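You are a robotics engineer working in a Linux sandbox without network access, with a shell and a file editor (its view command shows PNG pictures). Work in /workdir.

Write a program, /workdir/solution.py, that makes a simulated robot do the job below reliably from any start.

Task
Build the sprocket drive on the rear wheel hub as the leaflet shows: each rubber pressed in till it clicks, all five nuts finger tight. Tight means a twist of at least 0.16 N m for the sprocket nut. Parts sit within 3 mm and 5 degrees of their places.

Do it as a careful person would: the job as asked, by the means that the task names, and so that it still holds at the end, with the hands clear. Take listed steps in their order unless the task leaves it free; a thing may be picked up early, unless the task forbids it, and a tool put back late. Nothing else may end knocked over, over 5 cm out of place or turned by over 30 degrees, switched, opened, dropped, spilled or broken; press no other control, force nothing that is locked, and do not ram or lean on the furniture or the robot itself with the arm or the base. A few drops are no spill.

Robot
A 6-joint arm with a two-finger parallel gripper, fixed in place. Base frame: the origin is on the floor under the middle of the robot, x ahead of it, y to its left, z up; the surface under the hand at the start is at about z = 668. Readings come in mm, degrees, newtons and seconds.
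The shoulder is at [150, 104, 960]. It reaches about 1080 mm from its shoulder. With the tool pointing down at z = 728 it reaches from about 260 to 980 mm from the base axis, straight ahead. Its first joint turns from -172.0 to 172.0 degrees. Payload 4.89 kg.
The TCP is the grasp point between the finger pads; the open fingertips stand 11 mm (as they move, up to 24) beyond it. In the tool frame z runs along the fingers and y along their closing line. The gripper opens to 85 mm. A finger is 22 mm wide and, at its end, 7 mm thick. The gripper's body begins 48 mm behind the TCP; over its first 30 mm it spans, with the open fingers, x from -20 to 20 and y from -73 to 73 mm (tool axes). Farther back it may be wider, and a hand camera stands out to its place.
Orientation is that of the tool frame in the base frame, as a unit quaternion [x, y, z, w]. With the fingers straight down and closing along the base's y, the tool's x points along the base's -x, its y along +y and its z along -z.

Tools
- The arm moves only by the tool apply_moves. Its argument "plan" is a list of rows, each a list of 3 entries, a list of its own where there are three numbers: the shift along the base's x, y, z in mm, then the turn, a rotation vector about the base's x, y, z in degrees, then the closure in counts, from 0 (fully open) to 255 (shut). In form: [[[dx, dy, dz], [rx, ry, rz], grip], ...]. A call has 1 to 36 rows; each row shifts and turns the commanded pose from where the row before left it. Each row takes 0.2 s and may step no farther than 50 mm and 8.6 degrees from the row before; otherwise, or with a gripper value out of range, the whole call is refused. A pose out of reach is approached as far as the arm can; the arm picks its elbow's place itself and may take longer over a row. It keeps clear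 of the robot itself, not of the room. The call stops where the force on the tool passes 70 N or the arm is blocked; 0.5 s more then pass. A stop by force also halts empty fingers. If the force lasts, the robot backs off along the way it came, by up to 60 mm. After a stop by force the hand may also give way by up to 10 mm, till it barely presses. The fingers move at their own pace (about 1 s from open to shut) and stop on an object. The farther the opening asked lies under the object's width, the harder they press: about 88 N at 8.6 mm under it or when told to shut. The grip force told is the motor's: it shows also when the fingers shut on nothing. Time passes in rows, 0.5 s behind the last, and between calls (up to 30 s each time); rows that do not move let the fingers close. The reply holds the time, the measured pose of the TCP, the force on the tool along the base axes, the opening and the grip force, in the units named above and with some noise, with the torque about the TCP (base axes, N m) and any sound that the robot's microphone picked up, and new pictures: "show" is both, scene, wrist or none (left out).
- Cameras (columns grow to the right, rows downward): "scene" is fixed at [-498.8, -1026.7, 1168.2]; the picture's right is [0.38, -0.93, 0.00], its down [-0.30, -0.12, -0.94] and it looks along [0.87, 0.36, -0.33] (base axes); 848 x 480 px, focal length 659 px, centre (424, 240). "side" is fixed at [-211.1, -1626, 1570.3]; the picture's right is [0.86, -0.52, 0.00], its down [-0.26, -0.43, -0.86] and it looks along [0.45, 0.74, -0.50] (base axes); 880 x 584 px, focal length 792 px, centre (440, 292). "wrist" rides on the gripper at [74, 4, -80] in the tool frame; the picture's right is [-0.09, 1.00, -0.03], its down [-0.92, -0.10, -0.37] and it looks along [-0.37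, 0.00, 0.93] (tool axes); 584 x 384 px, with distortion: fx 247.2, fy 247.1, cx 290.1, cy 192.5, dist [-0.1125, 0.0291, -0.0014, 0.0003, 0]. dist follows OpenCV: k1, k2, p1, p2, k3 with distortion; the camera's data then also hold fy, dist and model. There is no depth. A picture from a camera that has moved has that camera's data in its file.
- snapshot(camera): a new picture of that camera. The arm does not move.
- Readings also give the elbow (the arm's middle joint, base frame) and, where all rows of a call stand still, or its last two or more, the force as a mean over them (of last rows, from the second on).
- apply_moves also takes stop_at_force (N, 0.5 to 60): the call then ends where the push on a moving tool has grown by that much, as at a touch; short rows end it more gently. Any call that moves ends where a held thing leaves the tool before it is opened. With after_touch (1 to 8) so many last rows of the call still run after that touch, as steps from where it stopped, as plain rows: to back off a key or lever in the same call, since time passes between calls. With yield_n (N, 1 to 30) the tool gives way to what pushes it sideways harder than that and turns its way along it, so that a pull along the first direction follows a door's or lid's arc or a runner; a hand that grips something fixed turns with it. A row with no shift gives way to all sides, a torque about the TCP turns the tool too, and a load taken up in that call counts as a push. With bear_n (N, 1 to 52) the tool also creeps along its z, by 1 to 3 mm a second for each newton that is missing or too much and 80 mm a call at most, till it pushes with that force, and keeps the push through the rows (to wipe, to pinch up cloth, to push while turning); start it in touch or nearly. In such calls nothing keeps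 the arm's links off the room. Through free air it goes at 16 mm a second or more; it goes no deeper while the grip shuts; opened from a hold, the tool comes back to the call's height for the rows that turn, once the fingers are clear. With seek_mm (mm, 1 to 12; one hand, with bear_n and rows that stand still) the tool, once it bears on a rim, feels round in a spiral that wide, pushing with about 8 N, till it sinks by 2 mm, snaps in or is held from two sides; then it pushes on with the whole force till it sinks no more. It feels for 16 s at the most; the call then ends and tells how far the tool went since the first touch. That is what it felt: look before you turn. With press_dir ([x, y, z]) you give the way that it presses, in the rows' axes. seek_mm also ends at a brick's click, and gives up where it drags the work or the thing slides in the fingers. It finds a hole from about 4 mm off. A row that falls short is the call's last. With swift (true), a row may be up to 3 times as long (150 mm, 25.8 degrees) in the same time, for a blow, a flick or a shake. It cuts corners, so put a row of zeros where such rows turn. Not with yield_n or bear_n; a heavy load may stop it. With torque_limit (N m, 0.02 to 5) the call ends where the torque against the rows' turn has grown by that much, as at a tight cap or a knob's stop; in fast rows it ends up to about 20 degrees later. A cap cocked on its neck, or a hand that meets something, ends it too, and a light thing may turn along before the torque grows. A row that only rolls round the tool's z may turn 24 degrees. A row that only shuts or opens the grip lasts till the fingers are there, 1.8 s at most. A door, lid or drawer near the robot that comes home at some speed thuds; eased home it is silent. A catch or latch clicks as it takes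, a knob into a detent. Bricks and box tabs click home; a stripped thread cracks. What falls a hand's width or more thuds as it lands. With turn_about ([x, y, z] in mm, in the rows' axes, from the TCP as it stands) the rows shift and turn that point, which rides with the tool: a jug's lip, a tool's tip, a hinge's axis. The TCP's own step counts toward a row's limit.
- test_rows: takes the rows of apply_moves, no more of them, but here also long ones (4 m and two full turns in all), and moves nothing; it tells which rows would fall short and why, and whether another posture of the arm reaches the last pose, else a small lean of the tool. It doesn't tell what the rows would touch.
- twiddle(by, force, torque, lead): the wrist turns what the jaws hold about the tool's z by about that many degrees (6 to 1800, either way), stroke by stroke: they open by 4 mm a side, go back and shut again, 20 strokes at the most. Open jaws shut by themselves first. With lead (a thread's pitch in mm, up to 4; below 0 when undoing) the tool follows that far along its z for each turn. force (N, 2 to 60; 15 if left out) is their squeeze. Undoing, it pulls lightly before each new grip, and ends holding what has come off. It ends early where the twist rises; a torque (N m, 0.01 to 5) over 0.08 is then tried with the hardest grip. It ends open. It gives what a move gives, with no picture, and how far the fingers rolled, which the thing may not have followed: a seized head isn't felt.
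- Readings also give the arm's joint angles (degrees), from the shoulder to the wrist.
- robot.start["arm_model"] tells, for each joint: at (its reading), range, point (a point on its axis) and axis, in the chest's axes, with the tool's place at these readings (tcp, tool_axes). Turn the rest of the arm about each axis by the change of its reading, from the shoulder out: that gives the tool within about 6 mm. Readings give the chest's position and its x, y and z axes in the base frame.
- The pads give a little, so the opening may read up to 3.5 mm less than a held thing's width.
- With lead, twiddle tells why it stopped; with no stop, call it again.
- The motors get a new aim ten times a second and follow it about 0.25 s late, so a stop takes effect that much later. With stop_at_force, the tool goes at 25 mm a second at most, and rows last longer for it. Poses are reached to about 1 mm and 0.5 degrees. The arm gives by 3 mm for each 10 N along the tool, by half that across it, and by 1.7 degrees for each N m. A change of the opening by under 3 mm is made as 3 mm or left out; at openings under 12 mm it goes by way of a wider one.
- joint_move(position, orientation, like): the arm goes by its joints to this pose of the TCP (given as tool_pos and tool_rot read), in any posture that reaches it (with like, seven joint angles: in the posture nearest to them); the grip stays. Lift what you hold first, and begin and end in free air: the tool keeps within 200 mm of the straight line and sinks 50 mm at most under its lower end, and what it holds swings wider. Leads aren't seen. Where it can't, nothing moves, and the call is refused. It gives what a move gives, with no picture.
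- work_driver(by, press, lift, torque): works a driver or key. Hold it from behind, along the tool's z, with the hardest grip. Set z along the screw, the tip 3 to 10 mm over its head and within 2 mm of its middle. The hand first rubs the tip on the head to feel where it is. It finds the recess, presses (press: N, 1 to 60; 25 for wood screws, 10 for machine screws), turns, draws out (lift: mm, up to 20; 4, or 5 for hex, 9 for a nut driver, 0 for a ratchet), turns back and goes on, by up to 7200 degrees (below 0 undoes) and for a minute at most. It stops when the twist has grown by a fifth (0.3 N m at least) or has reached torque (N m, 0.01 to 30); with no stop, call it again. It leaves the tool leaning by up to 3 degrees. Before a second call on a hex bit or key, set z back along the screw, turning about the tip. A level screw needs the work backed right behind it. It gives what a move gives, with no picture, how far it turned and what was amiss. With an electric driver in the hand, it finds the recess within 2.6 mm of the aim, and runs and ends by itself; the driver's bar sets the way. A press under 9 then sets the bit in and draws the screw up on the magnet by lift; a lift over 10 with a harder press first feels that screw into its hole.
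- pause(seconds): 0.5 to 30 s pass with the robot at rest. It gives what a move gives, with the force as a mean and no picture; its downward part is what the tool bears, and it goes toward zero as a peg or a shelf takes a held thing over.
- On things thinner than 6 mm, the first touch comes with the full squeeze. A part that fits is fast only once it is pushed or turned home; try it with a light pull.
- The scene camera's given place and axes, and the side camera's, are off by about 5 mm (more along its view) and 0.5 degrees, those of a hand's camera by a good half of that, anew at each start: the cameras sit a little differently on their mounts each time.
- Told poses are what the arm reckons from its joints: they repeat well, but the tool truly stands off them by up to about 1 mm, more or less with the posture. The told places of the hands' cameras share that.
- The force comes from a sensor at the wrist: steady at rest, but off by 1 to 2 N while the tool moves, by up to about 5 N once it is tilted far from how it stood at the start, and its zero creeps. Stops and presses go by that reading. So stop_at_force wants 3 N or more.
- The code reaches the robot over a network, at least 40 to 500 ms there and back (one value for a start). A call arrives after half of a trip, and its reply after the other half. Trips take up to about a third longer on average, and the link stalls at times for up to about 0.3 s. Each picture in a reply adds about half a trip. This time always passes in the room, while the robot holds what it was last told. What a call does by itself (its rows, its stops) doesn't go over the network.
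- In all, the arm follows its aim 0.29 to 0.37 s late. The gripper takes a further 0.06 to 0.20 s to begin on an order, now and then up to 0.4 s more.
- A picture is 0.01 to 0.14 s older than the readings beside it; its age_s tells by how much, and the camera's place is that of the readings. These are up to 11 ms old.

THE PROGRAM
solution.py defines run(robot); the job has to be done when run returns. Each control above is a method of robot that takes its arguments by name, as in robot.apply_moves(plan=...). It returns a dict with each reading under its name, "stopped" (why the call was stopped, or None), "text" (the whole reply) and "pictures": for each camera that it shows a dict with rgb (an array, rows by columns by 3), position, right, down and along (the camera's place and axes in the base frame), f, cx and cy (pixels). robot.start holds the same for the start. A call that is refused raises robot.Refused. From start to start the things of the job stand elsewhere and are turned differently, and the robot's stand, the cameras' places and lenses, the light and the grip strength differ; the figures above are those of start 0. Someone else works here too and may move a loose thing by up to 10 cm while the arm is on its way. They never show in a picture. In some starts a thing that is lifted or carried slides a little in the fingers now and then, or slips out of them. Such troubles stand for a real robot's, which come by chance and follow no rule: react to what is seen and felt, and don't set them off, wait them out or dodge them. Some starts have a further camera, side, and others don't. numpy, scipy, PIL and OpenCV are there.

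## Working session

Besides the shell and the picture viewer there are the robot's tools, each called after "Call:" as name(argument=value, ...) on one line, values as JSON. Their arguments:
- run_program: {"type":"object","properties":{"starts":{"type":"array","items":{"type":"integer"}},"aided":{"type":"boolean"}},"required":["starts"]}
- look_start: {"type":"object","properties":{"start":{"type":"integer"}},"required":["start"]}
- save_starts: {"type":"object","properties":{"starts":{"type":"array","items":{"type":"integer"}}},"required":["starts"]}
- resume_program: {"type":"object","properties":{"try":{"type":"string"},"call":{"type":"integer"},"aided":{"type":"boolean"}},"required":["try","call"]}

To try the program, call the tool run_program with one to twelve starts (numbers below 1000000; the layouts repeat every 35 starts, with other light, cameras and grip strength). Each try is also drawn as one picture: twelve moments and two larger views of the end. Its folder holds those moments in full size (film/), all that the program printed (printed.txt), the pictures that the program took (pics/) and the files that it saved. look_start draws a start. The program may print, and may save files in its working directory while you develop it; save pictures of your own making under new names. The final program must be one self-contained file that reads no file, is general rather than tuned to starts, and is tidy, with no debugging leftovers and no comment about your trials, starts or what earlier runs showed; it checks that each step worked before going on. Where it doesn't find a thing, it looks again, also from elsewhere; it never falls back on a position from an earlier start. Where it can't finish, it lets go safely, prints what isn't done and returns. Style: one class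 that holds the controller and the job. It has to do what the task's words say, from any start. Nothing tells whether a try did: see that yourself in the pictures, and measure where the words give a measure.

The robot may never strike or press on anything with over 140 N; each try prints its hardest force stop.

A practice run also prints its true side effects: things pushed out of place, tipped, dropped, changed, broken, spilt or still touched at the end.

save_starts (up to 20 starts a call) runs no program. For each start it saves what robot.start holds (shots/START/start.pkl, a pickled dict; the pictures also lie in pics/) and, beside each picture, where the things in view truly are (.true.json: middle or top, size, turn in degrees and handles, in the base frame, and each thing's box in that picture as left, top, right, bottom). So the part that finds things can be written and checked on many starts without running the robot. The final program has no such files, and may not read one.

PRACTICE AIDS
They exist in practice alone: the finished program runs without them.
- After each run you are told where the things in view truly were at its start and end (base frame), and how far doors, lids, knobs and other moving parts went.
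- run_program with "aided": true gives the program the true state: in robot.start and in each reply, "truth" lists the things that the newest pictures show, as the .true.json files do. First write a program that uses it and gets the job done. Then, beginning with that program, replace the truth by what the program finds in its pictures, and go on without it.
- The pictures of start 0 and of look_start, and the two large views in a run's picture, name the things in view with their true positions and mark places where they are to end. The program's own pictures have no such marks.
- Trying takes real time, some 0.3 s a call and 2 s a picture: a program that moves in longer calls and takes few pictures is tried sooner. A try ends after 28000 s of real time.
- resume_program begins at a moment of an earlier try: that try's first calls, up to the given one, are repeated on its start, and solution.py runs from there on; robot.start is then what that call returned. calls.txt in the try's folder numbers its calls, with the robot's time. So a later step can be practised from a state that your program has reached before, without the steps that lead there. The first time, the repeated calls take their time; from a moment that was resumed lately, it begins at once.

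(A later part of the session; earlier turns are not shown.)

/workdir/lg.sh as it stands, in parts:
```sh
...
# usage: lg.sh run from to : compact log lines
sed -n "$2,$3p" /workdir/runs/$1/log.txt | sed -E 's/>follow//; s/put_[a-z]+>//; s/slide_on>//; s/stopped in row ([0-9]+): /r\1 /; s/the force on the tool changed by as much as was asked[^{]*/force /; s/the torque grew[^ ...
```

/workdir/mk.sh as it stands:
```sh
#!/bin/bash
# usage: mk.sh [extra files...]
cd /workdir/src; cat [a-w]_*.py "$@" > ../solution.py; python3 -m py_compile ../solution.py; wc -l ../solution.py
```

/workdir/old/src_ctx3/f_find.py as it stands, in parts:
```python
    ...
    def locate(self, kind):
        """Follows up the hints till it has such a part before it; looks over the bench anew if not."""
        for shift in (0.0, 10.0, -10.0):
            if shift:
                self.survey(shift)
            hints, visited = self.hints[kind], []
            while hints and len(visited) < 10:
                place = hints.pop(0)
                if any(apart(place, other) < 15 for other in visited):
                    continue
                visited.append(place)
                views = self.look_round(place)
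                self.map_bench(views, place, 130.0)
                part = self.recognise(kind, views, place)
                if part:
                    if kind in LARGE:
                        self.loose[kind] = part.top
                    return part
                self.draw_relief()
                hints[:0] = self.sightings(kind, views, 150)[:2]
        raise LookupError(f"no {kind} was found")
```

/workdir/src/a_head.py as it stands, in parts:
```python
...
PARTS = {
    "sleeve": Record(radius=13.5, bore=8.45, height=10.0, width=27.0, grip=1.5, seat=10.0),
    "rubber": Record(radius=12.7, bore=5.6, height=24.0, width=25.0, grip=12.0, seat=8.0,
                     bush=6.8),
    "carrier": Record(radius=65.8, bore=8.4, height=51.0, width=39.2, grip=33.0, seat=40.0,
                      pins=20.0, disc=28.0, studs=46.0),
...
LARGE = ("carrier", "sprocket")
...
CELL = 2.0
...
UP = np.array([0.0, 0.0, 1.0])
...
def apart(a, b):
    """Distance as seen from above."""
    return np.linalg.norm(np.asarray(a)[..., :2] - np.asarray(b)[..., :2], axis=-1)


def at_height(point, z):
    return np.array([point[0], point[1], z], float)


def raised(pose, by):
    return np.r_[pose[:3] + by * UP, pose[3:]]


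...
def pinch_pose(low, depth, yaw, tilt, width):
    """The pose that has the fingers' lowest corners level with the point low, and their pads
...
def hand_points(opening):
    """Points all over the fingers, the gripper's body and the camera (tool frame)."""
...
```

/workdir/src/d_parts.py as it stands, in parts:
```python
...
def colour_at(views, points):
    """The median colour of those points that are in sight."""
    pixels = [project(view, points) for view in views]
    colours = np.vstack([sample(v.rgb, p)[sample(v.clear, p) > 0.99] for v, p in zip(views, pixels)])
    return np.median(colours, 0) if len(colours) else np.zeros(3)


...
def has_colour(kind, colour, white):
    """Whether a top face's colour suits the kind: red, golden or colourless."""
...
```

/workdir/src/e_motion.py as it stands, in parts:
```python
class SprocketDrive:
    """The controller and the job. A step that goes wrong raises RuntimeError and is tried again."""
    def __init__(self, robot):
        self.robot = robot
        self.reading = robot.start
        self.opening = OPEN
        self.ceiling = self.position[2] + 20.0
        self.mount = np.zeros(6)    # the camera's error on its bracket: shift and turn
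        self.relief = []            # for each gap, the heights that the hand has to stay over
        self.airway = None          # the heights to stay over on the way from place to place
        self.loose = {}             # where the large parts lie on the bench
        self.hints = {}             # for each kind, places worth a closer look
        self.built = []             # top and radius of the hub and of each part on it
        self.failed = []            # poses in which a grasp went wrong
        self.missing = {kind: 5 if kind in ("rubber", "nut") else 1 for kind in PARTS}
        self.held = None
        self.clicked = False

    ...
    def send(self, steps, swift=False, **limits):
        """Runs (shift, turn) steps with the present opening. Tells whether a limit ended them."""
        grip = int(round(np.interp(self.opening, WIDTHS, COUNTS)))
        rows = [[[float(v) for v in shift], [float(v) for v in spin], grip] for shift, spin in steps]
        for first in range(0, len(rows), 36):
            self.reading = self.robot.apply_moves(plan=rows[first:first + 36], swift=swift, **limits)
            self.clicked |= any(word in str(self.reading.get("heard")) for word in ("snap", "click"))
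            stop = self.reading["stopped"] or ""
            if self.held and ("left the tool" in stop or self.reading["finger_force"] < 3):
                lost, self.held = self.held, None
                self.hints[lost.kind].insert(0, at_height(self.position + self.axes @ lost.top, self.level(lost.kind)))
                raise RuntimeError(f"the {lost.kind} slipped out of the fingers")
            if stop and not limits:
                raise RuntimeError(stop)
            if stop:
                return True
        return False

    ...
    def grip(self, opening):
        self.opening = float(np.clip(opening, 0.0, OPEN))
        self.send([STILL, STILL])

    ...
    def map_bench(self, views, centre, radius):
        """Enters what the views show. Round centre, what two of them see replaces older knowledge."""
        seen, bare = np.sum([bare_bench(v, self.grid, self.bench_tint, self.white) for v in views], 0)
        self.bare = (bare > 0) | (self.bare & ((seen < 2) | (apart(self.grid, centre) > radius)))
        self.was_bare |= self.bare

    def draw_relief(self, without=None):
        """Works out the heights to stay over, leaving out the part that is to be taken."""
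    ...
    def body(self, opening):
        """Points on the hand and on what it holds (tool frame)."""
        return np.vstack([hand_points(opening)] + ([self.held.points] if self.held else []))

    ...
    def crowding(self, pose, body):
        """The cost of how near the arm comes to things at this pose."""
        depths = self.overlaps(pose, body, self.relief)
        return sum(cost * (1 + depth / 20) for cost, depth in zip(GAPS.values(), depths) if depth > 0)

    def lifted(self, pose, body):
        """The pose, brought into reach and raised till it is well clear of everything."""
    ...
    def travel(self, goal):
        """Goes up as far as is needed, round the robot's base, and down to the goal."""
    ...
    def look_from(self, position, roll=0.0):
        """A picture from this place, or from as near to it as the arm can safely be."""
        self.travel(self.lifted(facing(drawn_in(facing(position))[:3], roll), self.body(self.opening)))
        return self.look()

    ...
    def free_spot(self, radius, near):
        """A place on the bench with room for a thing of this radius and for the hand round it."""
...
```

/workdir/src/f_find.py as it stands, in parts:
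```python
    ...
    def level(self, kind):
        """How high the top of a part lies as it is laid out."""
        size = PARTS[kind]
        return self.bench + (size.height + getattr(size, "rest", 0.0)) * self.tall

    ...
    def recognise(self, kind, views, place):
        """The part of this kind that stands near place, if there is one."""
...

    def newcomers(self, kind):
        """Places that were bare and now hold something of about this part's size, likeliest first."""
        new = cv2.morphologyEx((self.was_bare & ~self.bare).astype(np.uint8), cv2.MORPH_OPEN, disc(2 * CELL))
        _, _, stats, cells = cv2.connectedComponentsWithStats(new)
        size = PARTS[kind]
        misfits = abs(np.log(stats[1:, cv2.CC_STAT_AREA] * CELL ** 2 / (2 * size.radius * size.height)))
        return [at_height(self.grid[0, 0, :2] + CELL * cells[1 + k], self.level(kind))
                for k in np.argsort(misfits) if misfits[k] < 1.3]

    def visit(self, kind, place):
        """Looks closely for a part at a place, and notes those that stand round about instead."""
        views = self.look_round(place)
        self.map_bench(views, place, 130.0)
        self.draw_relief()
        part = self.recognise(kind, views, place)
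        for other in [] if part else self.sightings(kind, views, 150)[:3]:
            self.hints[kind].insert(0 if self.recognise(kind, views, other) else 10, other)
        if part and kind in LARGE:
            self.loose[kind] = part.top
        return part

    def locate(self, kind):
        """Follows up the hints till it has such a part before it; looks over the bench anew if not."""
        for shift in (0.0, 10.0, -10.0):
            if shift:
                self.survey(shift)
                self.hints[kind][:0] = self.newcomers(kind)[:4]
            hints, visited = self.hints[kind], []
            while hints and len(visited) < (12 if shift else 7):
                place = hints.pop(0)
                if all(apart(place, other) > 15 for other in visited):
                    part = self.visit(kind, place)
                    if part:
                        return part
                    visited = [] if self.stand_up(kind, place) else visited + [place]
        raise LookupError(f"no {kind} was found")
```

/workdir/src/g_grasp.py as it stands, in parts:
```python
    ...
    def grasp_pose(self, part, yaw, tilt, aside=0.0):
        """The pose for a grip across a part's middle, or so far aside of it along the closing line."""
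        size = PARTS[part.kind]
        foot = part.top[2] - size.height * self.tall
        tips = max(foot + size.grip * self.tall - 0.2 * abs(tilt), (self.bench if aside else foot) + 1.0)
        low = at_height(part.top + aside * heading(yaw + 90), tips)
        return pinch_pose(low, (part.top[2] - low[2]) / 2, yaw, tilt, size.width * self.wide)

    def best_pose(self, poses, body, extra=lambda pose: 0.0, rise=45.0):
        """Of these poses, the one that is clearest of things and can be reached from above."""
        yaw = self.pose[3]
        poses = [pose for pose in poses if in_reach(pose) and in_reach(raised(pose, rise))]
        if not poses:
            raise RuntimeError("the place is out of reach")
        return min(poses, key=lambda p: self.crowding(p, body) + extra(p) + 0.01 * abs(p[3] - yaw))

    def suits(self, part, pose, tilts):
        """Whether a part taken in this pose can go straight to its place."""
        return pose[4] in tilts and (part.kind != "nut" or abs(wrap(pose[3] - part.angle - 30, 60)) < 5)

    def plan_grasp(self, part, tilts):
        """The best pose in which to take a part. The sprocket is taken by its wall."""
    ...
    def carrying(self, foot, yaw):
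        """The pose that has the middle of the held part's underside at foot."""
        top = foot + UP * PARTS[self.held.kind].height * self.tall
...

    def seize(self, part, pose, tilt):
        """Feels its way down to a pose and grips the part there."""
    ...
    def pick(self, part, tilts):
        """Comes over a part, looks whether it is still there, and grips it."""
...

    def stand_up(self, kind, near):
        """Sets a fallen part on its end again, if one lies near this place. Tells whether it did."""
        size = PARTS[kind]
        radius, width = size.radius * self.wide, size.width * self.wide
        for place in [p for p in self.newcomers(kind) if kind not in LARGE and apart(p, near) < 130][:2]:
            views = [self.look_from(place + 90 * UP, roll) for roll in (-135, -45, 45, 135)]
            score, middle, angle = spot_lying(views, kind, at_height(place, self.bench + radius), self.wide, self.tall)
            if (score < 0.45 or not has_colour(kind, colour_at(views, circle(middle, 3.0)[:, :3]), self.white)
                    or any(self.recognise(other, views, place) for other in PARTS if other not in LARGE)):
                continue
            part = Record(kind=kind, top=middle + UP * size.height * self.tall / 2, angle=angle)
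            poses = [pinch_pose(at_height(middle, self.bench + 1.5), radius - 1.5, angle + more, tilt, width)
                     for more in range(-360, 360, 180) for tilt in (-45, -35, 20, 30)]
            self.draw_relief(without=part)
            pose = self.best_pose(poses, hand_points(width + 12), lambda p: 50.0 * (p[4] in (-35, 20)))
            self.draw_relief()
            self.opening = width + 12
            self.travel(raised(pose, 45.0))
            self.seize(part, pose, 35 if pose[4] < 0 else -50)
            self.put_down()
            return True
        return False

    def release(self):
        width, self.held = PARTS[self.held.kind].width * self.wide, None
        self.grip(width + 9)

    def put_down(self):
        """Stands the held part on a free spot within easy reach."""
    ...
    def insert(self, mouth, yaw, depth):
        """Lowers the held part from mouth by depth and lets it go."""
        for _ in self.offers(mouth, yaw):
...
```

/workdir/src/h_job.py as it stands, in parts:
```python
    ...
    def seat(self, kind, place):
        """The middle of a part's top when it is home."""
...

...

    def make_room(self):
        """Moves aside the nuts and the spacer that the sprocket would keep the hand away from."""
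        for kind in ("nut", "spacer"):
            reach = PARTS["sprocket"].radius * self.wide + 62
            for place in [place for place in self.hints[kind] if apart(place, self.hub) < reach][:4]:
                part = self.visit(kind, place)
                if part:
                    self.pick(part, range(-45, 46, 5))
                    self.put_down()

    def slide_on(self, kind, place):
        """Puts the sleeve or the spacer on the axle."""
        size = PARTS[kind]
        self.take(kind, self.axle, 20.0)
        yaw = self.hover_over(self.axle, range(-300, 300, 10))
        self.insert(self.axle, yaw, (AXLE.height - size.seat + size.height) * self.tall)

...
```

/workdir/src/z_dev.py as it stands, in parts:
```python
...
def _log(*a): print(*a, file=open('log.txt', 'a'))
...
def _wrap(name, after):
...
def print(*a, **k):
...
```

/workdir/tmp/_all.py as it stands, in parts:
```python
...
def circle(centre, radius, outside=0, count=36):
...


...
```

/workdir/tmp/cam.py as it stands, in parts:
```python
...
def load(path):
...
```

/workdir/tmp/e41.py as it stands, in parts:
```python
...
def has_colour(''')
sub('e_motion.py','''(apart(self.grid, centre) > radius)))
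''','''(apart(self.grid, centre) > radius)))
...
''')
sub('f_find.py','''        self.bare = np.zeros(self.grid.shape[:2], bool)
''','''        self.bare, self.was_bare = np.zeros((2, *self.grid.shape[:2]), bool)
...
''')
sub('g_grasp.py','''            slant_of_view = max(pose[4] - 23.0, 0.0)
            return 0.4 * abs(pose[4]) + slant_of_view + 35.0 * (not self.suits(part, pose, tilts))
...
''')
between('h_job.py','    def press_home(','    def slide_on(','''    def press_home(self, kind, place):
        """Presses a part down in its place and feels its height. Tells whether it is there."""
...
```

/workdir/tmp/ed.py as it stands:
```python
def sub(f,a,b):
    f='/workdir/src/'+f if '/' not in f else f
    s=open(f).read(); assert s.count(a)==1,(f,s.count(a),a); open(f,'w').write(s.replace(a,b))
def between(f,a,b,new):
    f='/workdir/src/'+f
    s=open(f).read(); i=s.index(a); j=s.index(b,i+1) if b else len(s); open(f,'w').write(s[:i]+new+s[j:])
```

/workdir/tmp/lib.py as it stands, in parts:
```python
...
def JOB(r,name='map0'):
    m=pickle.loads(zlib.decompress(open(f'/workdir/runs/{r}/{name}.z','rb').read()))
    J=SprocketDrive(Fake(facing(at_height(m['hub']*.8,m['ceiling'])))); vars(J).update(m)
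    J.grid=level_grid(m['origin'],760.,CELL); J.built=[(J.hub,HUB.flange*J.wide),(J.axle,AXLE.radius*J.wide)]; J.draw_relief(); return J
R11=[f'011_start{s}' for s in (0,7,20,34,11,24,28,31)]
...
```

```bash
cd /workdir/tmp && cat > e42.py <<'E'
from ed import *
sub('e_motion.py','''        self.held = None
        self.clicked''','''        self.dropped = set()        # the kinds of which one may lie on its side
        self.held = None
        self.clicked''')
sub('e_motion.py','''                self.hints[lost.kind].insert(0, at_height(self.position + self.axes @ lost.top, self.level(lost.kind)))
''','''                place = at_height(self.position + self.axes @ lost.top, self.level(lost.kind))
                self.hints[lost.kind].insert(0, place)
                self.dropped.add(lost.kind)
''')
sub('f_find.py','''                self.hints[kind][:0] = self.newcomers(kind)[:4]
''','''                self.hints[kind][:0] = self.newcomers(kind, self.hub, np.inf)[:4]
                self.dropped.add(kind)
''')
sub('f_find.py','''                    visited = [] if self.stand_up(kind, place) else visited + [place]
''','''                    visited.append(place)
                    fallen = kind in self.dropped and kind not in LARGE and self.find_fallen(kind, place)
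                    if fallen:
                        self.stand_up(fallen)
                        visited = [other for other in visited if apart(other, hints[0]) > 15]
''')
between('f_find.py','    def newcomers(','    def visit(','''    def newcomers(self, kind, near, reach):
        """Places that were bare and now hold something of about this part's size, likeliest first."""
        new = cv2.morphologyEx((self.was_bare & ~self.bare).astype(np.uint8), cv2.MORPH_OPEN, np.ones((3, 3)))
        _, _, stats, cells = cv2.connectedComponentsWithStats(new)
        size = PARTS[kind]
        misfits = abs(np.log(stats[1:, cv2.CC_STAT_AREA] * CELL ** 2 / (2.5 * size.radius * size.height)))
        places = [at_height(self.grid[0, 0, :2] + CELL * cells[1 + k], self.level(kind))
                  for k in np.argsort(misfits) if misfits[k] < 1.3]
        return [place for place in places if apart(place, near) < reach]

    def find_fallen(self, kind, near):
        """A small part that has come to lie on its side near this place, if there is one."""
        size = PARTS[kind]
        for place in self.newcomers(kind, near, 130.0)[:2]:
            views = [self.look_from(place + 90 * UP, roll) for roll in (-135, -45, 45, 135)]
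            self.map_bench(views, place, 60.0)
            for place in self.newcomers(kind, place, 25.0):
                if any(self.recognise(other, views, place) for other in PARTS if other not in LARGE):
                    self.was_bare &= apart(self.grid, place) > 25
                    continue
                middle = at_height(place, self.bench + size.radius * self.wide)
                score, middle, angle = spot_lying(views, kind, middle, self.wide, self.tall)
                if score > 0.4 and has_colour(kind, colour_at(views, circle(middle, 3.0)[:, :3]), self.white):
                    return Record(kind=kind, top=middle + UP * size.height * self.tall / 2, angle=angle)
        return None

''')
between('g_grasp.py','    def stand_up(','    def release(','''    def stand_up(self, part):
        """Takes a fallen part with the hand leaning one way, and puts it down leaning the other."""
        size = PARTS[part.kind]
        low, width = at_height(part.top, self.bench + 1.5), size.width * self.wide
        poses = [pinch_pose(low, size.radius * self.wide - 1.5, part.angle + more, tilt, width)
                 for more in range(-360, 360, 180) for tilt in (-45, -35, 20, 30)]
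        self.draw_relief(without=part)
        pose = self.best_pose(poses, hand_points(width + 12), lambda p: 50.0 * (p[4] in (-35, 20)))
        self.draw_relief()
        self.opening = width + 12
        self.travel(raised(pose, 45.0))
        self.seize(part, pose, 35 if pose[4] < 0 else -50)
        self.put_down()

''')
E
python3 e42.py; cd ..; cat > src/y_drill.py <<'E'


# practice drill: lays or drops some parts on purpose to exercise the recovery
_take, _hover = SprocketDrive.take, SprocketDrive.hover_over
def _mode(self): return int(abs(self.robot.start['tool_pos'][0]) * 10) % 2
def _take2(self, kind, mouth, swing):
    done = vars(self).setdefault('_laid', set())
    if _mode(self) == 0 and kind not in LARGE and kind not in done:
        done.add(kind); part = self.locate(kind); self.draw_relief(without=part)
        pose = self.best_pose([self.grasp_pose(part, part.angle + 30 + y, 30) for y in range(-360, 360, 60)], hand_points(40))
        self.draw_relief(); self.opening = 45; self.travel(raised(pose, 45)); self.seize(part, pose, -55); self.put_down(); self.dropped.add(kind)
        print('DRILL laid', kind)
    return _take(self, kind, mouth, swing)
def _hover2(self, mouth, yaws):
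    done = vars(self).setdefault('_fell', []); kind = self.held.kind
    if _mode(self) == 1 and done.count(kind) < (2 if kind in ('rubber', 'nut') else 1):
        done.append(kind); spot = self.free_spot(PARTS[kind].radius * self.wide, self.position)
        self.travel(self.lifted(self.carrying(spot, self.pose[3]), self.body(self.opening)))
        print('DRILL drop', kind); self.grip(self.reading['grip_width'] + 14)
    return _hover(self, mouth, yaws)
SprocketDrive.take, SprocketDrive.hover_over = _take2, _hover2
E
cat >> src/z_dev.py <<'E'
_lying = spot_lying
def spot_lying(views, kind, *a):
    out = _lying(views, kind, *a); _log('   lying', kind, out); return out
_wrap('likeness', lambda self, out, p, *a: _log(f'   likeness {p.kind} {out:.2f}'))
E
./mk.sh y_drill.py z_dev.py; python3 - <<'E'
import pickle
for s in range(35):
    d=pickle.load(open(f'/workdir/shots/{s}/start.pkl','rb')); print(s,int(abs(d['tool_pos'][0])*10)%2,end='; ')
E
cd tmp; sed -i 's/J.built=\[(J.hub/J.was_bare=J.bare.copy(); J.built=[(J.hub/' lib.py; python3 t30.py 2>&1 | cut -c1-130
```

```text
1440 ../solution.py
0 1; 1 1; 2 0; 3 0; 4 0; 5 0; 6 0; 7 1; 8 1; 9 0; 10 0; 11 1; 12 1; 13 1; 14 1; 15 1; 16 0; 17 1; 18 0; 19 1; 20 0; 21 0; 22 1; 23 1; 24 0; 25 0; 26 0; 27 0; 28 1; 29 1; 30 1; 31 0; 32 0; 33 1; 34 1; 011_start0 1.02 0.97
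Traceback (most recent call last):
  File "/workdir/tmp/t30.py", line 15, in <module>
    J.built=b0+[(J.seat('rubber'),56*J.wide)]+late*[(J.seat('sprocket'),71.5*J.wide),(J.seat('nut'),62*J.wide)]
                 ~~~~~~^^^^^^^^^^
TypeError: SprocketDrive.seat() missing 1 required positional argument: 'place'
```

```bash
cd /workdir/tmp; sed -i "s/J.seat('\([a-z]*\)')/J.seat('\1',J.hub)/g" t30.py; python3 t30.py 2>&1 | cut -c1-130
```

```text
011_start0 1.02 0.97
  sprocket late1 R1028 h197 roll 165 tilt -35 suits False c0 free 0.3s
  nut late1 R993 h291 roll -12 tilt 20 suits False c0 free 0.2s
  spacer late1 R924 h332 roll -18 tilt 5 suits False c0 free 0.3s
011_start7 1.07 1.1
  nut late1 R894 h136 roll -94 tilt -10 suits False c697 gap2 d5 [-20. -67. -70.] z92 hub211 0.3s
  sprocket late1 R989 h207 roll -124 tilt -15 suits True c0 free 0.4s
011_start20 1.0 0.92
011_start34 1.11 1.03
  nut late1 R862 h131 roll -124 tilt 5 suits False c15 gap16 d39 [-11.  15.  23.] z4 hub125 0.3s
  sprocket late1 R1044 h221 roll -160 tilt -35 suits False c11 gap16 d23 [11. 25. 21.] z20 hub241 0.3s
011_start11 1.03 1.15
  rubber late0 R705 h98 roll -5 tilt 20 suits False c220 gap4 d16 [-11.  19.  23.] z18 hub93 0.4s
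  carrier late0 R949 h277 roll 21 tilt 15 suits True c0 free 0.2s
011_start24 0.93 1.04
  nut late1 R937 h147 roll -10 tilt 15 suits False c200 gap4 d24 [-11.  19.  23.] z7 hub169 0.2s
  nut late0 R937 h147 roll 149 tilt -25 suits False c182 gap4 d20 [ 11. -19.  23.] z11 hub169 0.2s
  sprocket late1 R1020 h185 roll -159 tilt -25 suits False c10 gap16 d19 [-60. -12. -94.] z94 hub81 0.3s
  nut late1 R924 h274 roll -0 tilt 5 suits False c0 free 0.3s
011_start28 1.01 1.13
  spacer late1 R552 h253 roll -47 tilt -10 suits False c0 free 0.4s
  nut late1 R903 h254 roll -15 tilt 5 suits False c0 free 0.3s
  sprocket late1 R1009 h251 roll -1 tilt 25 suits True c0 free 0.3s
011_start31 1.06 1.14
  nut late1 R968 h157 roll 130 tilt -20 suits False c136 gap4 d3 [102.  32. -68.] z126 hub231 0.2s
  nut late0 R968 h157 roll 140 tilt -20 suits False c36 gap8 d2 [102. -24. -68.] z126 hub213 0.2s
  nut late1 R920 h127 roll 81 tilt -45 suits False c64 gap8 d21 [ 11. -22.  23.] z17 hub102 0.2s
```

```bash
cd /workdir/tmp && cat > e43.py <<'E'
from ed import *
between('h_job.py','    def make_room(','    def slide_on(','''    def hemmed_in(self, part):
        """Whether the finished drive would leave too little room to take a part from straight above."""
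        self.built.append((self.seat("carrier", self.hub), PARTS["sprocket"].radius * self.wide))
        self.draw_relief(without=part)
        self.built.pop()
        pose = self.plan_grasp(part, [0])
        return not self.suits(part, pose, [0]) or self.crowding(pose, hand_points(40.0)) > 60

    def make_room(self):
        """Moves aside the nuts and the spacer that lie too near the hub to be taken later."""
        for kind in ("nut", "spacer"):
            for place in [place for place in self.hints[kind][:8] if apart(place, self.hub) < 165]:
                part = self.visit(kind, place)
                if part and self.hemmed_in(part):
                    self.pick(part, range(-45, 46, 5))
                    self.put_down()
                self.draw_relief()

''')
E
python3 e43.py; cd ..; ./mk.sh y_drill.py z_dev.py
```

```text
1448 ../solution.py
```

Call:
run_program(starts=[1,11,18,24], aided=true)

```text
start 1: the program ran to its end; ended at 1896 s after 836 calls; force stops 0; side effects: none; picture: runs/016_start1/film.png
truly, at the start (base frame, mm): distance sleeve middle [632.0, 461.0, 743.0], turned -175.0 degrees; sprocket carrier middle [269.0, 774.0, 764.0], turned -37.0 degrees; rear sprocket middle [743.0, 698.0, 756.0], turned 11.0 degrees; wheel spacer middle [763.0, 491.0, 745.0], turned -47.0 degrees; cush rubber middle [359.0, 719.0, 750.0], turned 126.0 degrees; cush rubber middle [557.0, 596.0, 750.0], turned -72.0 degrees; cush rubber middle [640.0, 571.0, 750.0], turned -61.0 degrees; cush rubber middle [576.0, 523.0, 750.0], turned -120.0 degrees; cush rubber middle [281.0, 549.0, 750.0], turned -162.0 degrees; sprocket nut middle [567.0, 785.0, 743.0], turned 93.0 degrees; sprocket nut middle [408.0, 629.0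, 743.0], turned 125.0 degrees; sprocket nut middle [441.0, 542.0, 743.0], turned -71.0 degrees; sprocket nut middle [377.0, 608.0, 743.0], turned 95.0 degrees; sprocket nut middle [539.0, 531.0, 743.0], turned 130.0 degrees
truly, at the end (base frame, mm): 
DRILL drop sleeve
Trying again: the sleeve slipped out of the fingers.
Trying again: the rubber is no longer where it was.
DRILL drop rubber
Trying again: the rubber slipped out of the fingers.
DRILL drop rubber
Trying again: the rubber slipped out of the fingers.
DRILL drop carrier
Trying again: the carrier slipped out of the fingers.
DRILL drop sprocket
Trying again: the sprocket slipped out of the fingers.
DRILL drop nut
Trying again: the nut slipped out of the fingers.
DRILL drop nut
Trying again: the nut slipped out of the fingers.
DRILL drop spacer
Trying again: the spacer slipped out of the fingers.
The sprocket drive is built.

start 11: the program ran to its end; ended at 2086 s after 855 calls; force stops 0; side effects: none; picture: runs/016_start11/film.png
truly, at the start (base frame, mm): distance sleeve middle [516.0, 461.0, 785.0], turned 28.0 degrees; sprocket carrier middle [512.0, 835.0, 809.0], turned -123.0 degrees; rear sprocket middle [714.0, 457.0, 798.0], turned 118.0 degrees; wheel spacer middle [392.0, 559.0, 788.0], turned -43.0 degrees; cush rubber middle [323.0, 562.0, 793.0], turned -16.0 degrees; cush rubber middle [527.0, 528.0, 793.0], turned -130.0 degrees; cush rubber middle [633.0, 340.0, 793.0], turned -143.0 degrees; cush rubber middle [415.0, 477.0, 793.0], turned 167.0 degrees; cush rubber middle [329.0, 759.0, 793.0], turned 71.0 degrees; sprocket nut middle [407.0, 422.0, 786.0], turned 50.0 degrees; sprocket nut middle [398.0, 626.0, 786.0], turned -63.0 degrees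; sprocket nut middle [536.0, 342.0, 786.0], turned -47.0 degrees; sprocket nut middle [820.0, 390.0, 786.0], turned -53.0 degrees; sprocket nut middle [454.0, 434.0, 786.0], turned -172.0 degrees
truly, at the end (base frame, mm): distance sleeve middle [612.0, 576.0, 864.0], turned 45.0 degrees; sprocket carrier middle [612.0, 576.0, 875.0], turned -124.0 degrees; rear sprocket middle [612.0, 576.0, 883.0], turned 92.0 degrees; wheel spacer middle [612.0, 576.0, 912.0], turned -24.0 degrees; cush rubber middle [647.0, 603.0, 853.0], turned -117.0 degrees; cush rubber middle [600.0, 533.0, 853.0], turned 176.0 degrees; cush rubber middle [568.0, 574.0, 853.0], turned -69.0 degrees; cush rubber middle [597.0, 618.0, 853.0], turned 134.0 degrees; sprocket nut middle [569.0, 543.0, 893.0], turned -73.0 degrees; sprocket nut middle [667.0, 578.0, 893.0], turned -77.0 degrees; sprocket nut middle [630.0, 524.0, 893.0], turned 99.0 degrees; sprocket nut middle [627.0, 629.0, 893.0], turned -73.0 degrees; sprocket nut middle [567.0, 607.0, 893.0], turned 106.0 degrees; sprocket rest middle [716.0, 445.0, 787.0], turned -67.0 degrees; hub leaflet middle [823.0, 809.0, 931.0], turned -49.0 degrees; fourth output gear middle [745.0, 305.0, 786.0], turned -68.0 degrees
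DRILL drop sleeve
Trying again: the sleeve slipped out of the fingers.
DRILL drop rubber
Trying again: the rubber slipped out of the fingers.
DRILL drop rubber
Trying again: the rubber slipped out of the fingers.
Trying again: the rubber slipped out of the fingers.
DRILL drop carrier
Trying again: the carrier slipped out of the fingers.
DRILL drop sprocket
Trying again: the sprocket slipped out of the fingers.
DRILL drop nut
Trying again: the nut slipped out of the fingers.
DRILL drop nut
Trying again: the nut slipped out of the fingers.
DRILL drop spacer
Trying again: the spacer slipped out of the fingers.
The sprocket drive is built.

start 18: the program ran to its end; ended at 2804 s after 1103 calls; force stops 0; side effects: none; picture: runs/016_start18/film.png
truly, at the start (base frame, mm): distance sleeve middle [422.0, -297.0, 757.0], turned -160.0 degrees; sprocket carrier middle [750.0, 166.0, 780.0], turned 57.0 degrees; rear sprocket middle [784.0, -203.0, 769.0], turned 174.0 degrees; wheel spacer middle [455.0, 317.0, 759.0], turned 164.0 degrees; cush rubber middle [429.0, 200.0, 765.0], turned -6.0 degrees; cush rubber middle [610.0, 19.0, 765.0], turned -112.0 degrees; cush rubber middle [670.0, -157.0, 765.0], turned -19.0 degrees; cush rubber middle [498.0, 70.0, 765.0], turned -107.0 degrees; cush rubber middle [493.0, -29.0, 765.0], turned 52.0 degrees; sprocket nut middle [457.0, -84.0, 757.0], turned -44.0 degrees; sprocket nut middle [550.0, -108.0, 757.0], turned -87.0 degrees; sprocket nut middle [651.0, -242.0, 757.0], turned -172.0 degrees; sprocket nut middle [923.0, -193.0, 757.0], turned 120.0 degrees; sprocket nut middle [566.0, 49.0, 757.0], turned 119.0 degrees
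truly, at the end (base frame, mm): distance sleeve middle [719.0, -2.0, 835.0], turned -171.0 degrees; sprocket carrier middle [719.0, -2.0, 846.0], turned 64.0 degrees; rear sprocket middle [719.0, -2.0, 854.0], turned -152.0 degrees; wheel spacer middle [718.0, -2.0, 883.0], turned 14.0 degrees; cush rubber middle [675.0, 19.0, 825.0], turned -56.0 degrees; cush rubber middle [685.0, -38.0, 825.0], turned -114.0 degrees; cush rubber middle [725.0, 46.0, 824.0], turned 157.0 degrees; cush rubber middle [742.0, -45.0, 825.0], turned -105.0 degrees; cush rubber middle [767.0, 7.0, 825.0], turned 21.0 degrees; sprocket nut middle [711.0, -62.0, 864.0], turned -170.0 degrees; sprocket nut middle [760.0, 41.0, 864.0], turned -39.0 degrees; sprocket nut middle [773.0, -28.0, 864.0], turned 17.0 degrees; sprocket nut middle [690.0, 51.0, 864.0], turned -162.0 degrees; sprocket nut middle [660.0, -13.0, 864.0], turned -106.0 degrees; sprocket rest middle [790.0, -192.0, 758.0], turned -81.0 degrees; hub leaflet middle [1049.0, -51.0, 902.0], turned -82.0 degrees
DRILL laid sleeve
DRILL laid rubber
Trying again: the rubber is no longer where it was.
DRILL laid nut
DRILL laid spacer
The sprocket drive is built.

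start 24: the program ran to its end; ended at 3318 s after 1372 calls; force stops 0; side effects: none; picture: runs/016_start24/film.png
truly, at the start (base frame, mm): distance sleeve middle [668.0, -650.0, 737.0], turned 105.0 degrees; sprocket carrier middle [751.0, -220.0, 758.0], turned -49.0 degrees; rear sprocket middle [864.0, -627.0, 751.0], turned -33.0 degrees; wheel spacer middle [574.0, -689.0, 739.0], turned 15.0 degrees; cush rubber middle [598.0, -298.0, 744.0], turned -5.0 degrees; cush rubber middle [724.0, -337.0, 744.0], turned -70.0 degrees; cush rubber middle [698.0, -371.0, 744.0], turned 112.0 degrees; cush rubber middle [380.0, -372.0, 744.0], turned -160.0 degrees; cush rubber middle [551.0, -584.0, 744.0], turned 28.0 degrees; sprocket nut middle [573.0, -422.0, 738.0], turned -152.0 degrees; sprocket nut middle [641.0, -720.0, 738.0], turned -20.0 degrees; sprocket nut middle [599.0, -459.0, 738.0], turned 7.0 degrees; sprocket nut middle [898.0, -421.0, 738.0], turned -45.0 degrees; sprocket nut middle [692.0, -621.0, 738.0], turned -81.0 degrees
truly, at the end (base frame, mm): distance sleeve middle [761.0, -474.0, 808.0], turned -4.0 degrees; sprocket carrier middle [761.0, -474.0, 818.0], turned -80.0 degrees; rear sprocket middle [761.0, -474.0, 825.0], turned -80.0 degrees; wheel spacer middle [761.0, -474.0, 852.0], turned 172.0 degrees; cush rubber middle [800.0, -467.0, 799.0], turned -56.0 degrees; cush rubber middle [780.0, -509.0, 798.0], turned 92.0 degrees; cush rubber middle [766.0, -434.0, 799.0], turned 159.0 degrees; cush rubber middle [725.0, -456.0, 799.0], turned 156.0 degrees; cush rubber middle [733.0, -503.0, 798.0], turned 45.0 degrees; sprocket nut middle [712.0, -482.0, 834.0], turned 164.0 degrees; sprocket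 nut middle [738.0, -430.0, 834.0], turned 163.0 degrees; sprocket nut middle [754.0, -523.0, 834.0], turned 163.0 degrees; sprocket nut middle [805.0, -496.0, 834.0], turned -74.0 degrees; sprocket nut middle [795.0, -438.0, 834.0], turned -73.0 degrees; hub leaflet middle [1010.0, -400.0, 867.0], turned -79.0 degrees; sprocket rest middle [859.0, -649.0, 739.0], turned -68.0 degrees
DRILL laid sleeve
Trying again: the rubber slipped out of the fingers.
Trying again: the rubber slipped out of the fingers.
Trying again: the rubber is no longer where it was.
Trying again: the rubber slipped out of the fingers.
Trying again: the rubber is no longer where it was.
Trying again: the rubber is no longer where it was.
DRILL laid nut
DRILL laid spacer
The sprocket drive is built.
```

```bash
cd /workdir; for s in 18 24; do echo == $s; grep -n "lying\|PRINT\|survey \[\|stand_up.*\(grip\|feel\)" runs/016_start$s/log.txt | sed -E 's/F\[[^]]*\] T\[[^]]*\]//; s/  +/ /g; s/[a-z_]+>take>locate>//' | cut -c1-150; done; for s in 1 11; do echo == $s; grep -c "lying" runs/016_start$s/log.txt; done
```

```text
== 18
52: survey [718.51 -2.57 829.52] 1.1330190401668805 1.1453022708258722 751.634680221503 [-4.33 0.04 1.89 -0.17 0.27 0.08]
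78:PRINT DRILL laid sleeve
103: lying sleeve (np.float64(0.6780271500497251), array([ 417.9 , -222.57, 766.67]), np.float64(150.0))
106:84 t235 stand_up>seize>feel d[-295.01 -223.53 -52.02] j166.0 w42.2 f0.1 
107:85 t237 stand_up>seize>grip d[-294.91 -223.53 -51.92] j166.0 w31.4 f66.6 
109:87 t247 stand_up>put_down>feel d[-247.91 -244.43 -43.92] j161.1 w31.4 f66.9 
110:88 t248 stand_up>put_down>release>grip d[-247.91 -244.43 -43.92] j161.1 w40.0 f0.0 
144: lying sleeve (np.float64(0.11678254472349063), array([ 765.24, -251.66, 766.67]), np.float64(75.0))
162: lying sleeve (np.float64(0.18877287244540433), array([ 718.08, -177.28, 766.67]), np.float64(80.0))
187: lying sleeve (np.float64(0.226420962414152), array([ 986.96, -424.74, 766.67]), np.float64(15.0))
251: survey [718.51 -2.57 829.52] 1.1330190401668805 1.1453022708258722 751.3718267997281 [-4.33 0.04 1.89 -0.17 0.27 0.08]
327: lying sleeve (np.float64(0.13575498552920806), array([ 782.26, -243.03, 766.67]), np.float64(105.0))
336: lying sleeve (np.float64(0.15182897639913745), array([ 807.45, -246.91, 766.67]), np.float64(110.0))
354: lying sleeve (np.float64(0.17986965518400097), array([ 784.01, -133.32, 766.67]), np.float64(30.0))
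397:PRINT DRILL laid rubber
424: lying rubber (np.float64(0.2020467365323941), array([ 706.76, -227.37, 765.76]), np.float64(15.0))
442: lying rubber (np.float64(0.6190484481412692), array([ 596.13, -178.41, 765.76]), np.float64(135.0))
448:294 t824 stand_up>seize>feel d[-127.51 -170.73 -52.62] j14.9 w39.6 f0.1 
449:295 t827 stand_up>seize>grip d[-127.51 -170.63 -52.12] j14.9 w23.7 f59.1 
451:297 t836 stand_up>put_down>feel d[-194.51 -193.63 -54.32] j3.1 w23.7 f58.6 STOP stopped in row 17: the force on the tool changed by as much as was
452:298 t837 stand_up>put_down>release>grip d[-194.51 -193.63 -54.32] j3.1 w37.4 f0.0 
526:PRINT Trying again: the rubber is no longer where it was.
792:PRINT DRILL laid nut
1144: lying nut (np.float64(0.22635959595075267), array([ 583.41, -353.43, 761. ]), np.float64(85.0))
1207: lying nut (np.float64(0.49558844606051944), array([501.51, -38.32, 761. ]), np.float64(50.0))
1210:886 t2242 stand_up>seize>feel d[-223.01 -42.23 -51.42] j76.2 w30.7 f0.0 
1211:887 t2244 stand_up>seize>grip d[-223.11 -42.33 -51.32] j76.2 w22.6 f66.9 
1213:889 t2251 stand_up>put_down>feel d[-225.71 -83.73 -52.42] j112.3 w22.6 f66.7 STOP stopped in row 11: the force on the tool changed by as much as 
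1214:890 t2252 stand_up>put_down>release>grip d[-225.71 -83.73 -52.42] j112.3 w28.1 f0.1 
1247: survey [718.51 -2.57 829.52] 1.1330190401668805 1.1453022708258722 751.3718267997281 [-4.33 0.04 1.89 -0.17 0.27 0.08]
1331:PRINT DRILL laid spacer
1356: lying spacer (np.float64(0.771400194135744), array([432.09, 240.54, 764.97]), np.float64(0.0))
1359:1009 t2568 stand_up>seize>feel d[-294.21 243.17 -51.92] j19.0 w38.9 f0.0 
1360:1010 t2570 stand_up>seize>grip d[-294.31 243.17 -51.72] j19.0 w28.5 f66.2 
1362:1012 t2578 stand_up>put_down>feel d[-294.71 311.67 -54.72] j10.9 w28.1 f66.6 STOP stopped in row 13: the force on the tool changed by as much as 
1363:1013 t2580 stand_up>put_down>release>grip d[-294.71 311.67 -54.72] j10.9 w36.6 f0.0 
1421: survey [718.51 -2.57 829.52] 1.1330190401668805 1.1453022708258722 751.3718267997281 [-4.33 0.04 1.89 -0.17 0.27 0.08]
1469:PRINT The sprocket drive is built.
== 24
52: survey [ 760.54 -473.59 803.26] 0.9319177761220135 1.0380347275242123 732.6718441861724 [-0.31 -0.34 -2.04 0.18 0.24 -0.2 ]
72:PRINT DRILL laid sleeve
98: lying sleeve (np.float64(0.6702015738715765), array([ 504.36, -638.42, 745.25]), np.float64(45.0))
101:83 t223 stand_up>seize>feel d[-262.94 -171.31 -43.96] j48.5 w37.2 f0.0 
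102:84 t225 stand_up>seize>grip d[-262.94 -171.31 -43.86] j48.5 w26.1 f53.9 
104:86 t232 stand_up>put_down>feel d[-306.74 -188.41 -45.26] j37.1 w26.1 f53.6 STOP stopped in row 11: the force on the tool changed by as much as was
105:87 t234 stand_up>put_down>release>grip d[-306.74 -188.31 -45.26] j37.1 w34.8 f0.0 
191: lying sleeve (np.float64(0.17694694965947289), array([ 803.5 , -643.67, 745.25]), np.float64(125.0))
298: survey [ 760.54 -473.59 803.26] 0.9319177761220135 1.0380347275242123 732.671826799728 [-0.31 -0.34 -2.04 0.18 0.24 -0.2 ]
323: lying sleeve (np.float64(0.26012612943709695), array([ 829.49, -708.74, 745.25]), np.float64(30.0))
375:PRINT Trying again: the rubber slipped out of the fingers.
479:PRINT Trying again: the rubber slipped out of the fingers.
589:PRINT Trying again: the rubber is no longer where it was.
606:PRINT Trying again: the rubber slipped out of the fingers.
700: lying rubber (np.float64(0.5870093309033853), array([ 494.98, -460.69, 744.51]), np.float64(40.0))
706:489 t1172 stand_up>seize>feel d[-272.74 7.09 -45.26] j56.5 w35.1 f0.1 
707:490 t1173 stand_up>seize>grip d[-272.74 7.09 -45.16] j56.5 w24.3 f54.0 
709:492 t1182 stand_up>put_down>feel d[-320.44 -19.71 -45.16] j62.5 w24.3 f53.5 STOP stopped in row 18: the force on the tool changed by as much as wa
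710:493 t1184 stand_up>put_down>release>grip d[-320.44 -19.71 -45.16] j62.5 w32.1 f0.1 
738: lying rubber (np.float64(0.19445943088359866), array([ 800.75, -644.8 , 744.51]), np.float64(20.0))
792: survey [ 760.54 -473.59 803.26] 0.9319177761220135 1.0380347275242123 732.671826799728 [-0.31 -0.34 -2.04 0.18 0.24 -0.2 ]
813: lying rubber (np.float64(0.31506808040675666), array([ 907.15, -280.92, 744.51]), np.float64(10.0))
851: lying rubber (np.float64(0.21938323788205638), array([ 817.87, -591.3 , 744.51]), np.float64(135.0))
869: lying rubber (np.float64(0.19739517117691333), array([ 798.99, -632.55, 744.51]), np.float64(15.0))
879:PRINT Trying again: the rubber is no longer where it was.
912:PRINT Trying again: the rubber is no longer where it was.
1099:PRINT DRILL laid nut
1374: lying nut (np.float64(0.24429980269763676), array([ 830.54, -713.38, 740.59]), np.float64(30.0))
1392: lying nut (np.float64(0.23629116257951), array([ 931.04, -751.34, 740.59]), np.float64(55.0))
1525: lying nut (np.float64(0.46459551710896346), array([ 556.46, -508.21, 740.59]), np.float64(75.0))
1531:1104 t2665 stand_up>seize>feel d[-206.64 -43.41 -45.86] j29.8 w27.6 f0.1 
1532:1105 t2666 stand_up>seize>grip d[-206.64 -43.41 -45.86] j29.8 w18.3 f53.8 
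1534:1107 t2674 stand_up>put_down>feel d[-207.94 -81.71 -45.26] j49.3 w18.3 f53.5 STOP stopped in row 11: the force on the tool changed by as much as 
1535:1108 t2675 stand_up>put_down>release>grip d[-207.84 -81.71 -45.26] j49.3 w25.2 f0.1 
1576: lying nut (np.float64(0.2326758935574448), array([ 933.29, -750.59, 740.59]), np.float64(55.0))
1604: lying nut (np.float64(0.24132291756802715), array([ 828.43, -710.16, 740.59]), np.float64(30.0))
1644: lying nut (np.float64(0.26380359132424425), array([ 842.47, -717.46, 740.59]), np.float64(30.0))
1678: survey [ 760.54 -473.59 803.26] 0.9319177761220135 1.0380347275242123 732.671826799728 [-0.31 -0.34 -2.04 0.18 0.24 -0.2 ]
1707: lying nut (np.float64(0.18531198396561682), array([ 923.25, -683.66, 740.59]), np.float64(35.0))
1724: lying nut (np.float64(0.23948371122948112), array([ 828.97, -708.93, 740.59]), np.float64(30.0))
1812:PRINT DRILL laid spacer
1837: lying spacer (np.float64(0.765153987752946), array([ 530.05, -624.55, 743.85]), np.float64(15.0))
1843:1304 t3166 stand_up>seize>feel d[-239.24 -153.01 -43.76] j87.4 w34.5 f0.0 
1844:1305 t3168 stand_up>seize>grip d[-239.24 -153.01 -43.76] j87.4 w23.1 f53.6 
1846:1307 t3176 stand_up>put_down>feel d[-276.44 -184.51 -45.06] j111.4 w23.1 f53.7 STOP stopped in row 13: the force on the tool changed by as much a
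1847:1308 t3177 stand_up>put_down>release>grip d[-276.44 -184.51 -45.06] j111.4 w32.1 f0.0 
1869: lying spacer (np.float64(0.26438142228830563), array([ 829.45, -703.54, 743.85]), np.float64(20.0))
1894: survey [ 760.54 -473.59 803.26] 0.9319177761220135 1.0380347275242123 732.671826799728 [-0.31 -0.34 -2.04 0.18 0.24 -0.2 ]
1928:PRINT The sprocket drive is built.
== 1
1
== 11
1
```

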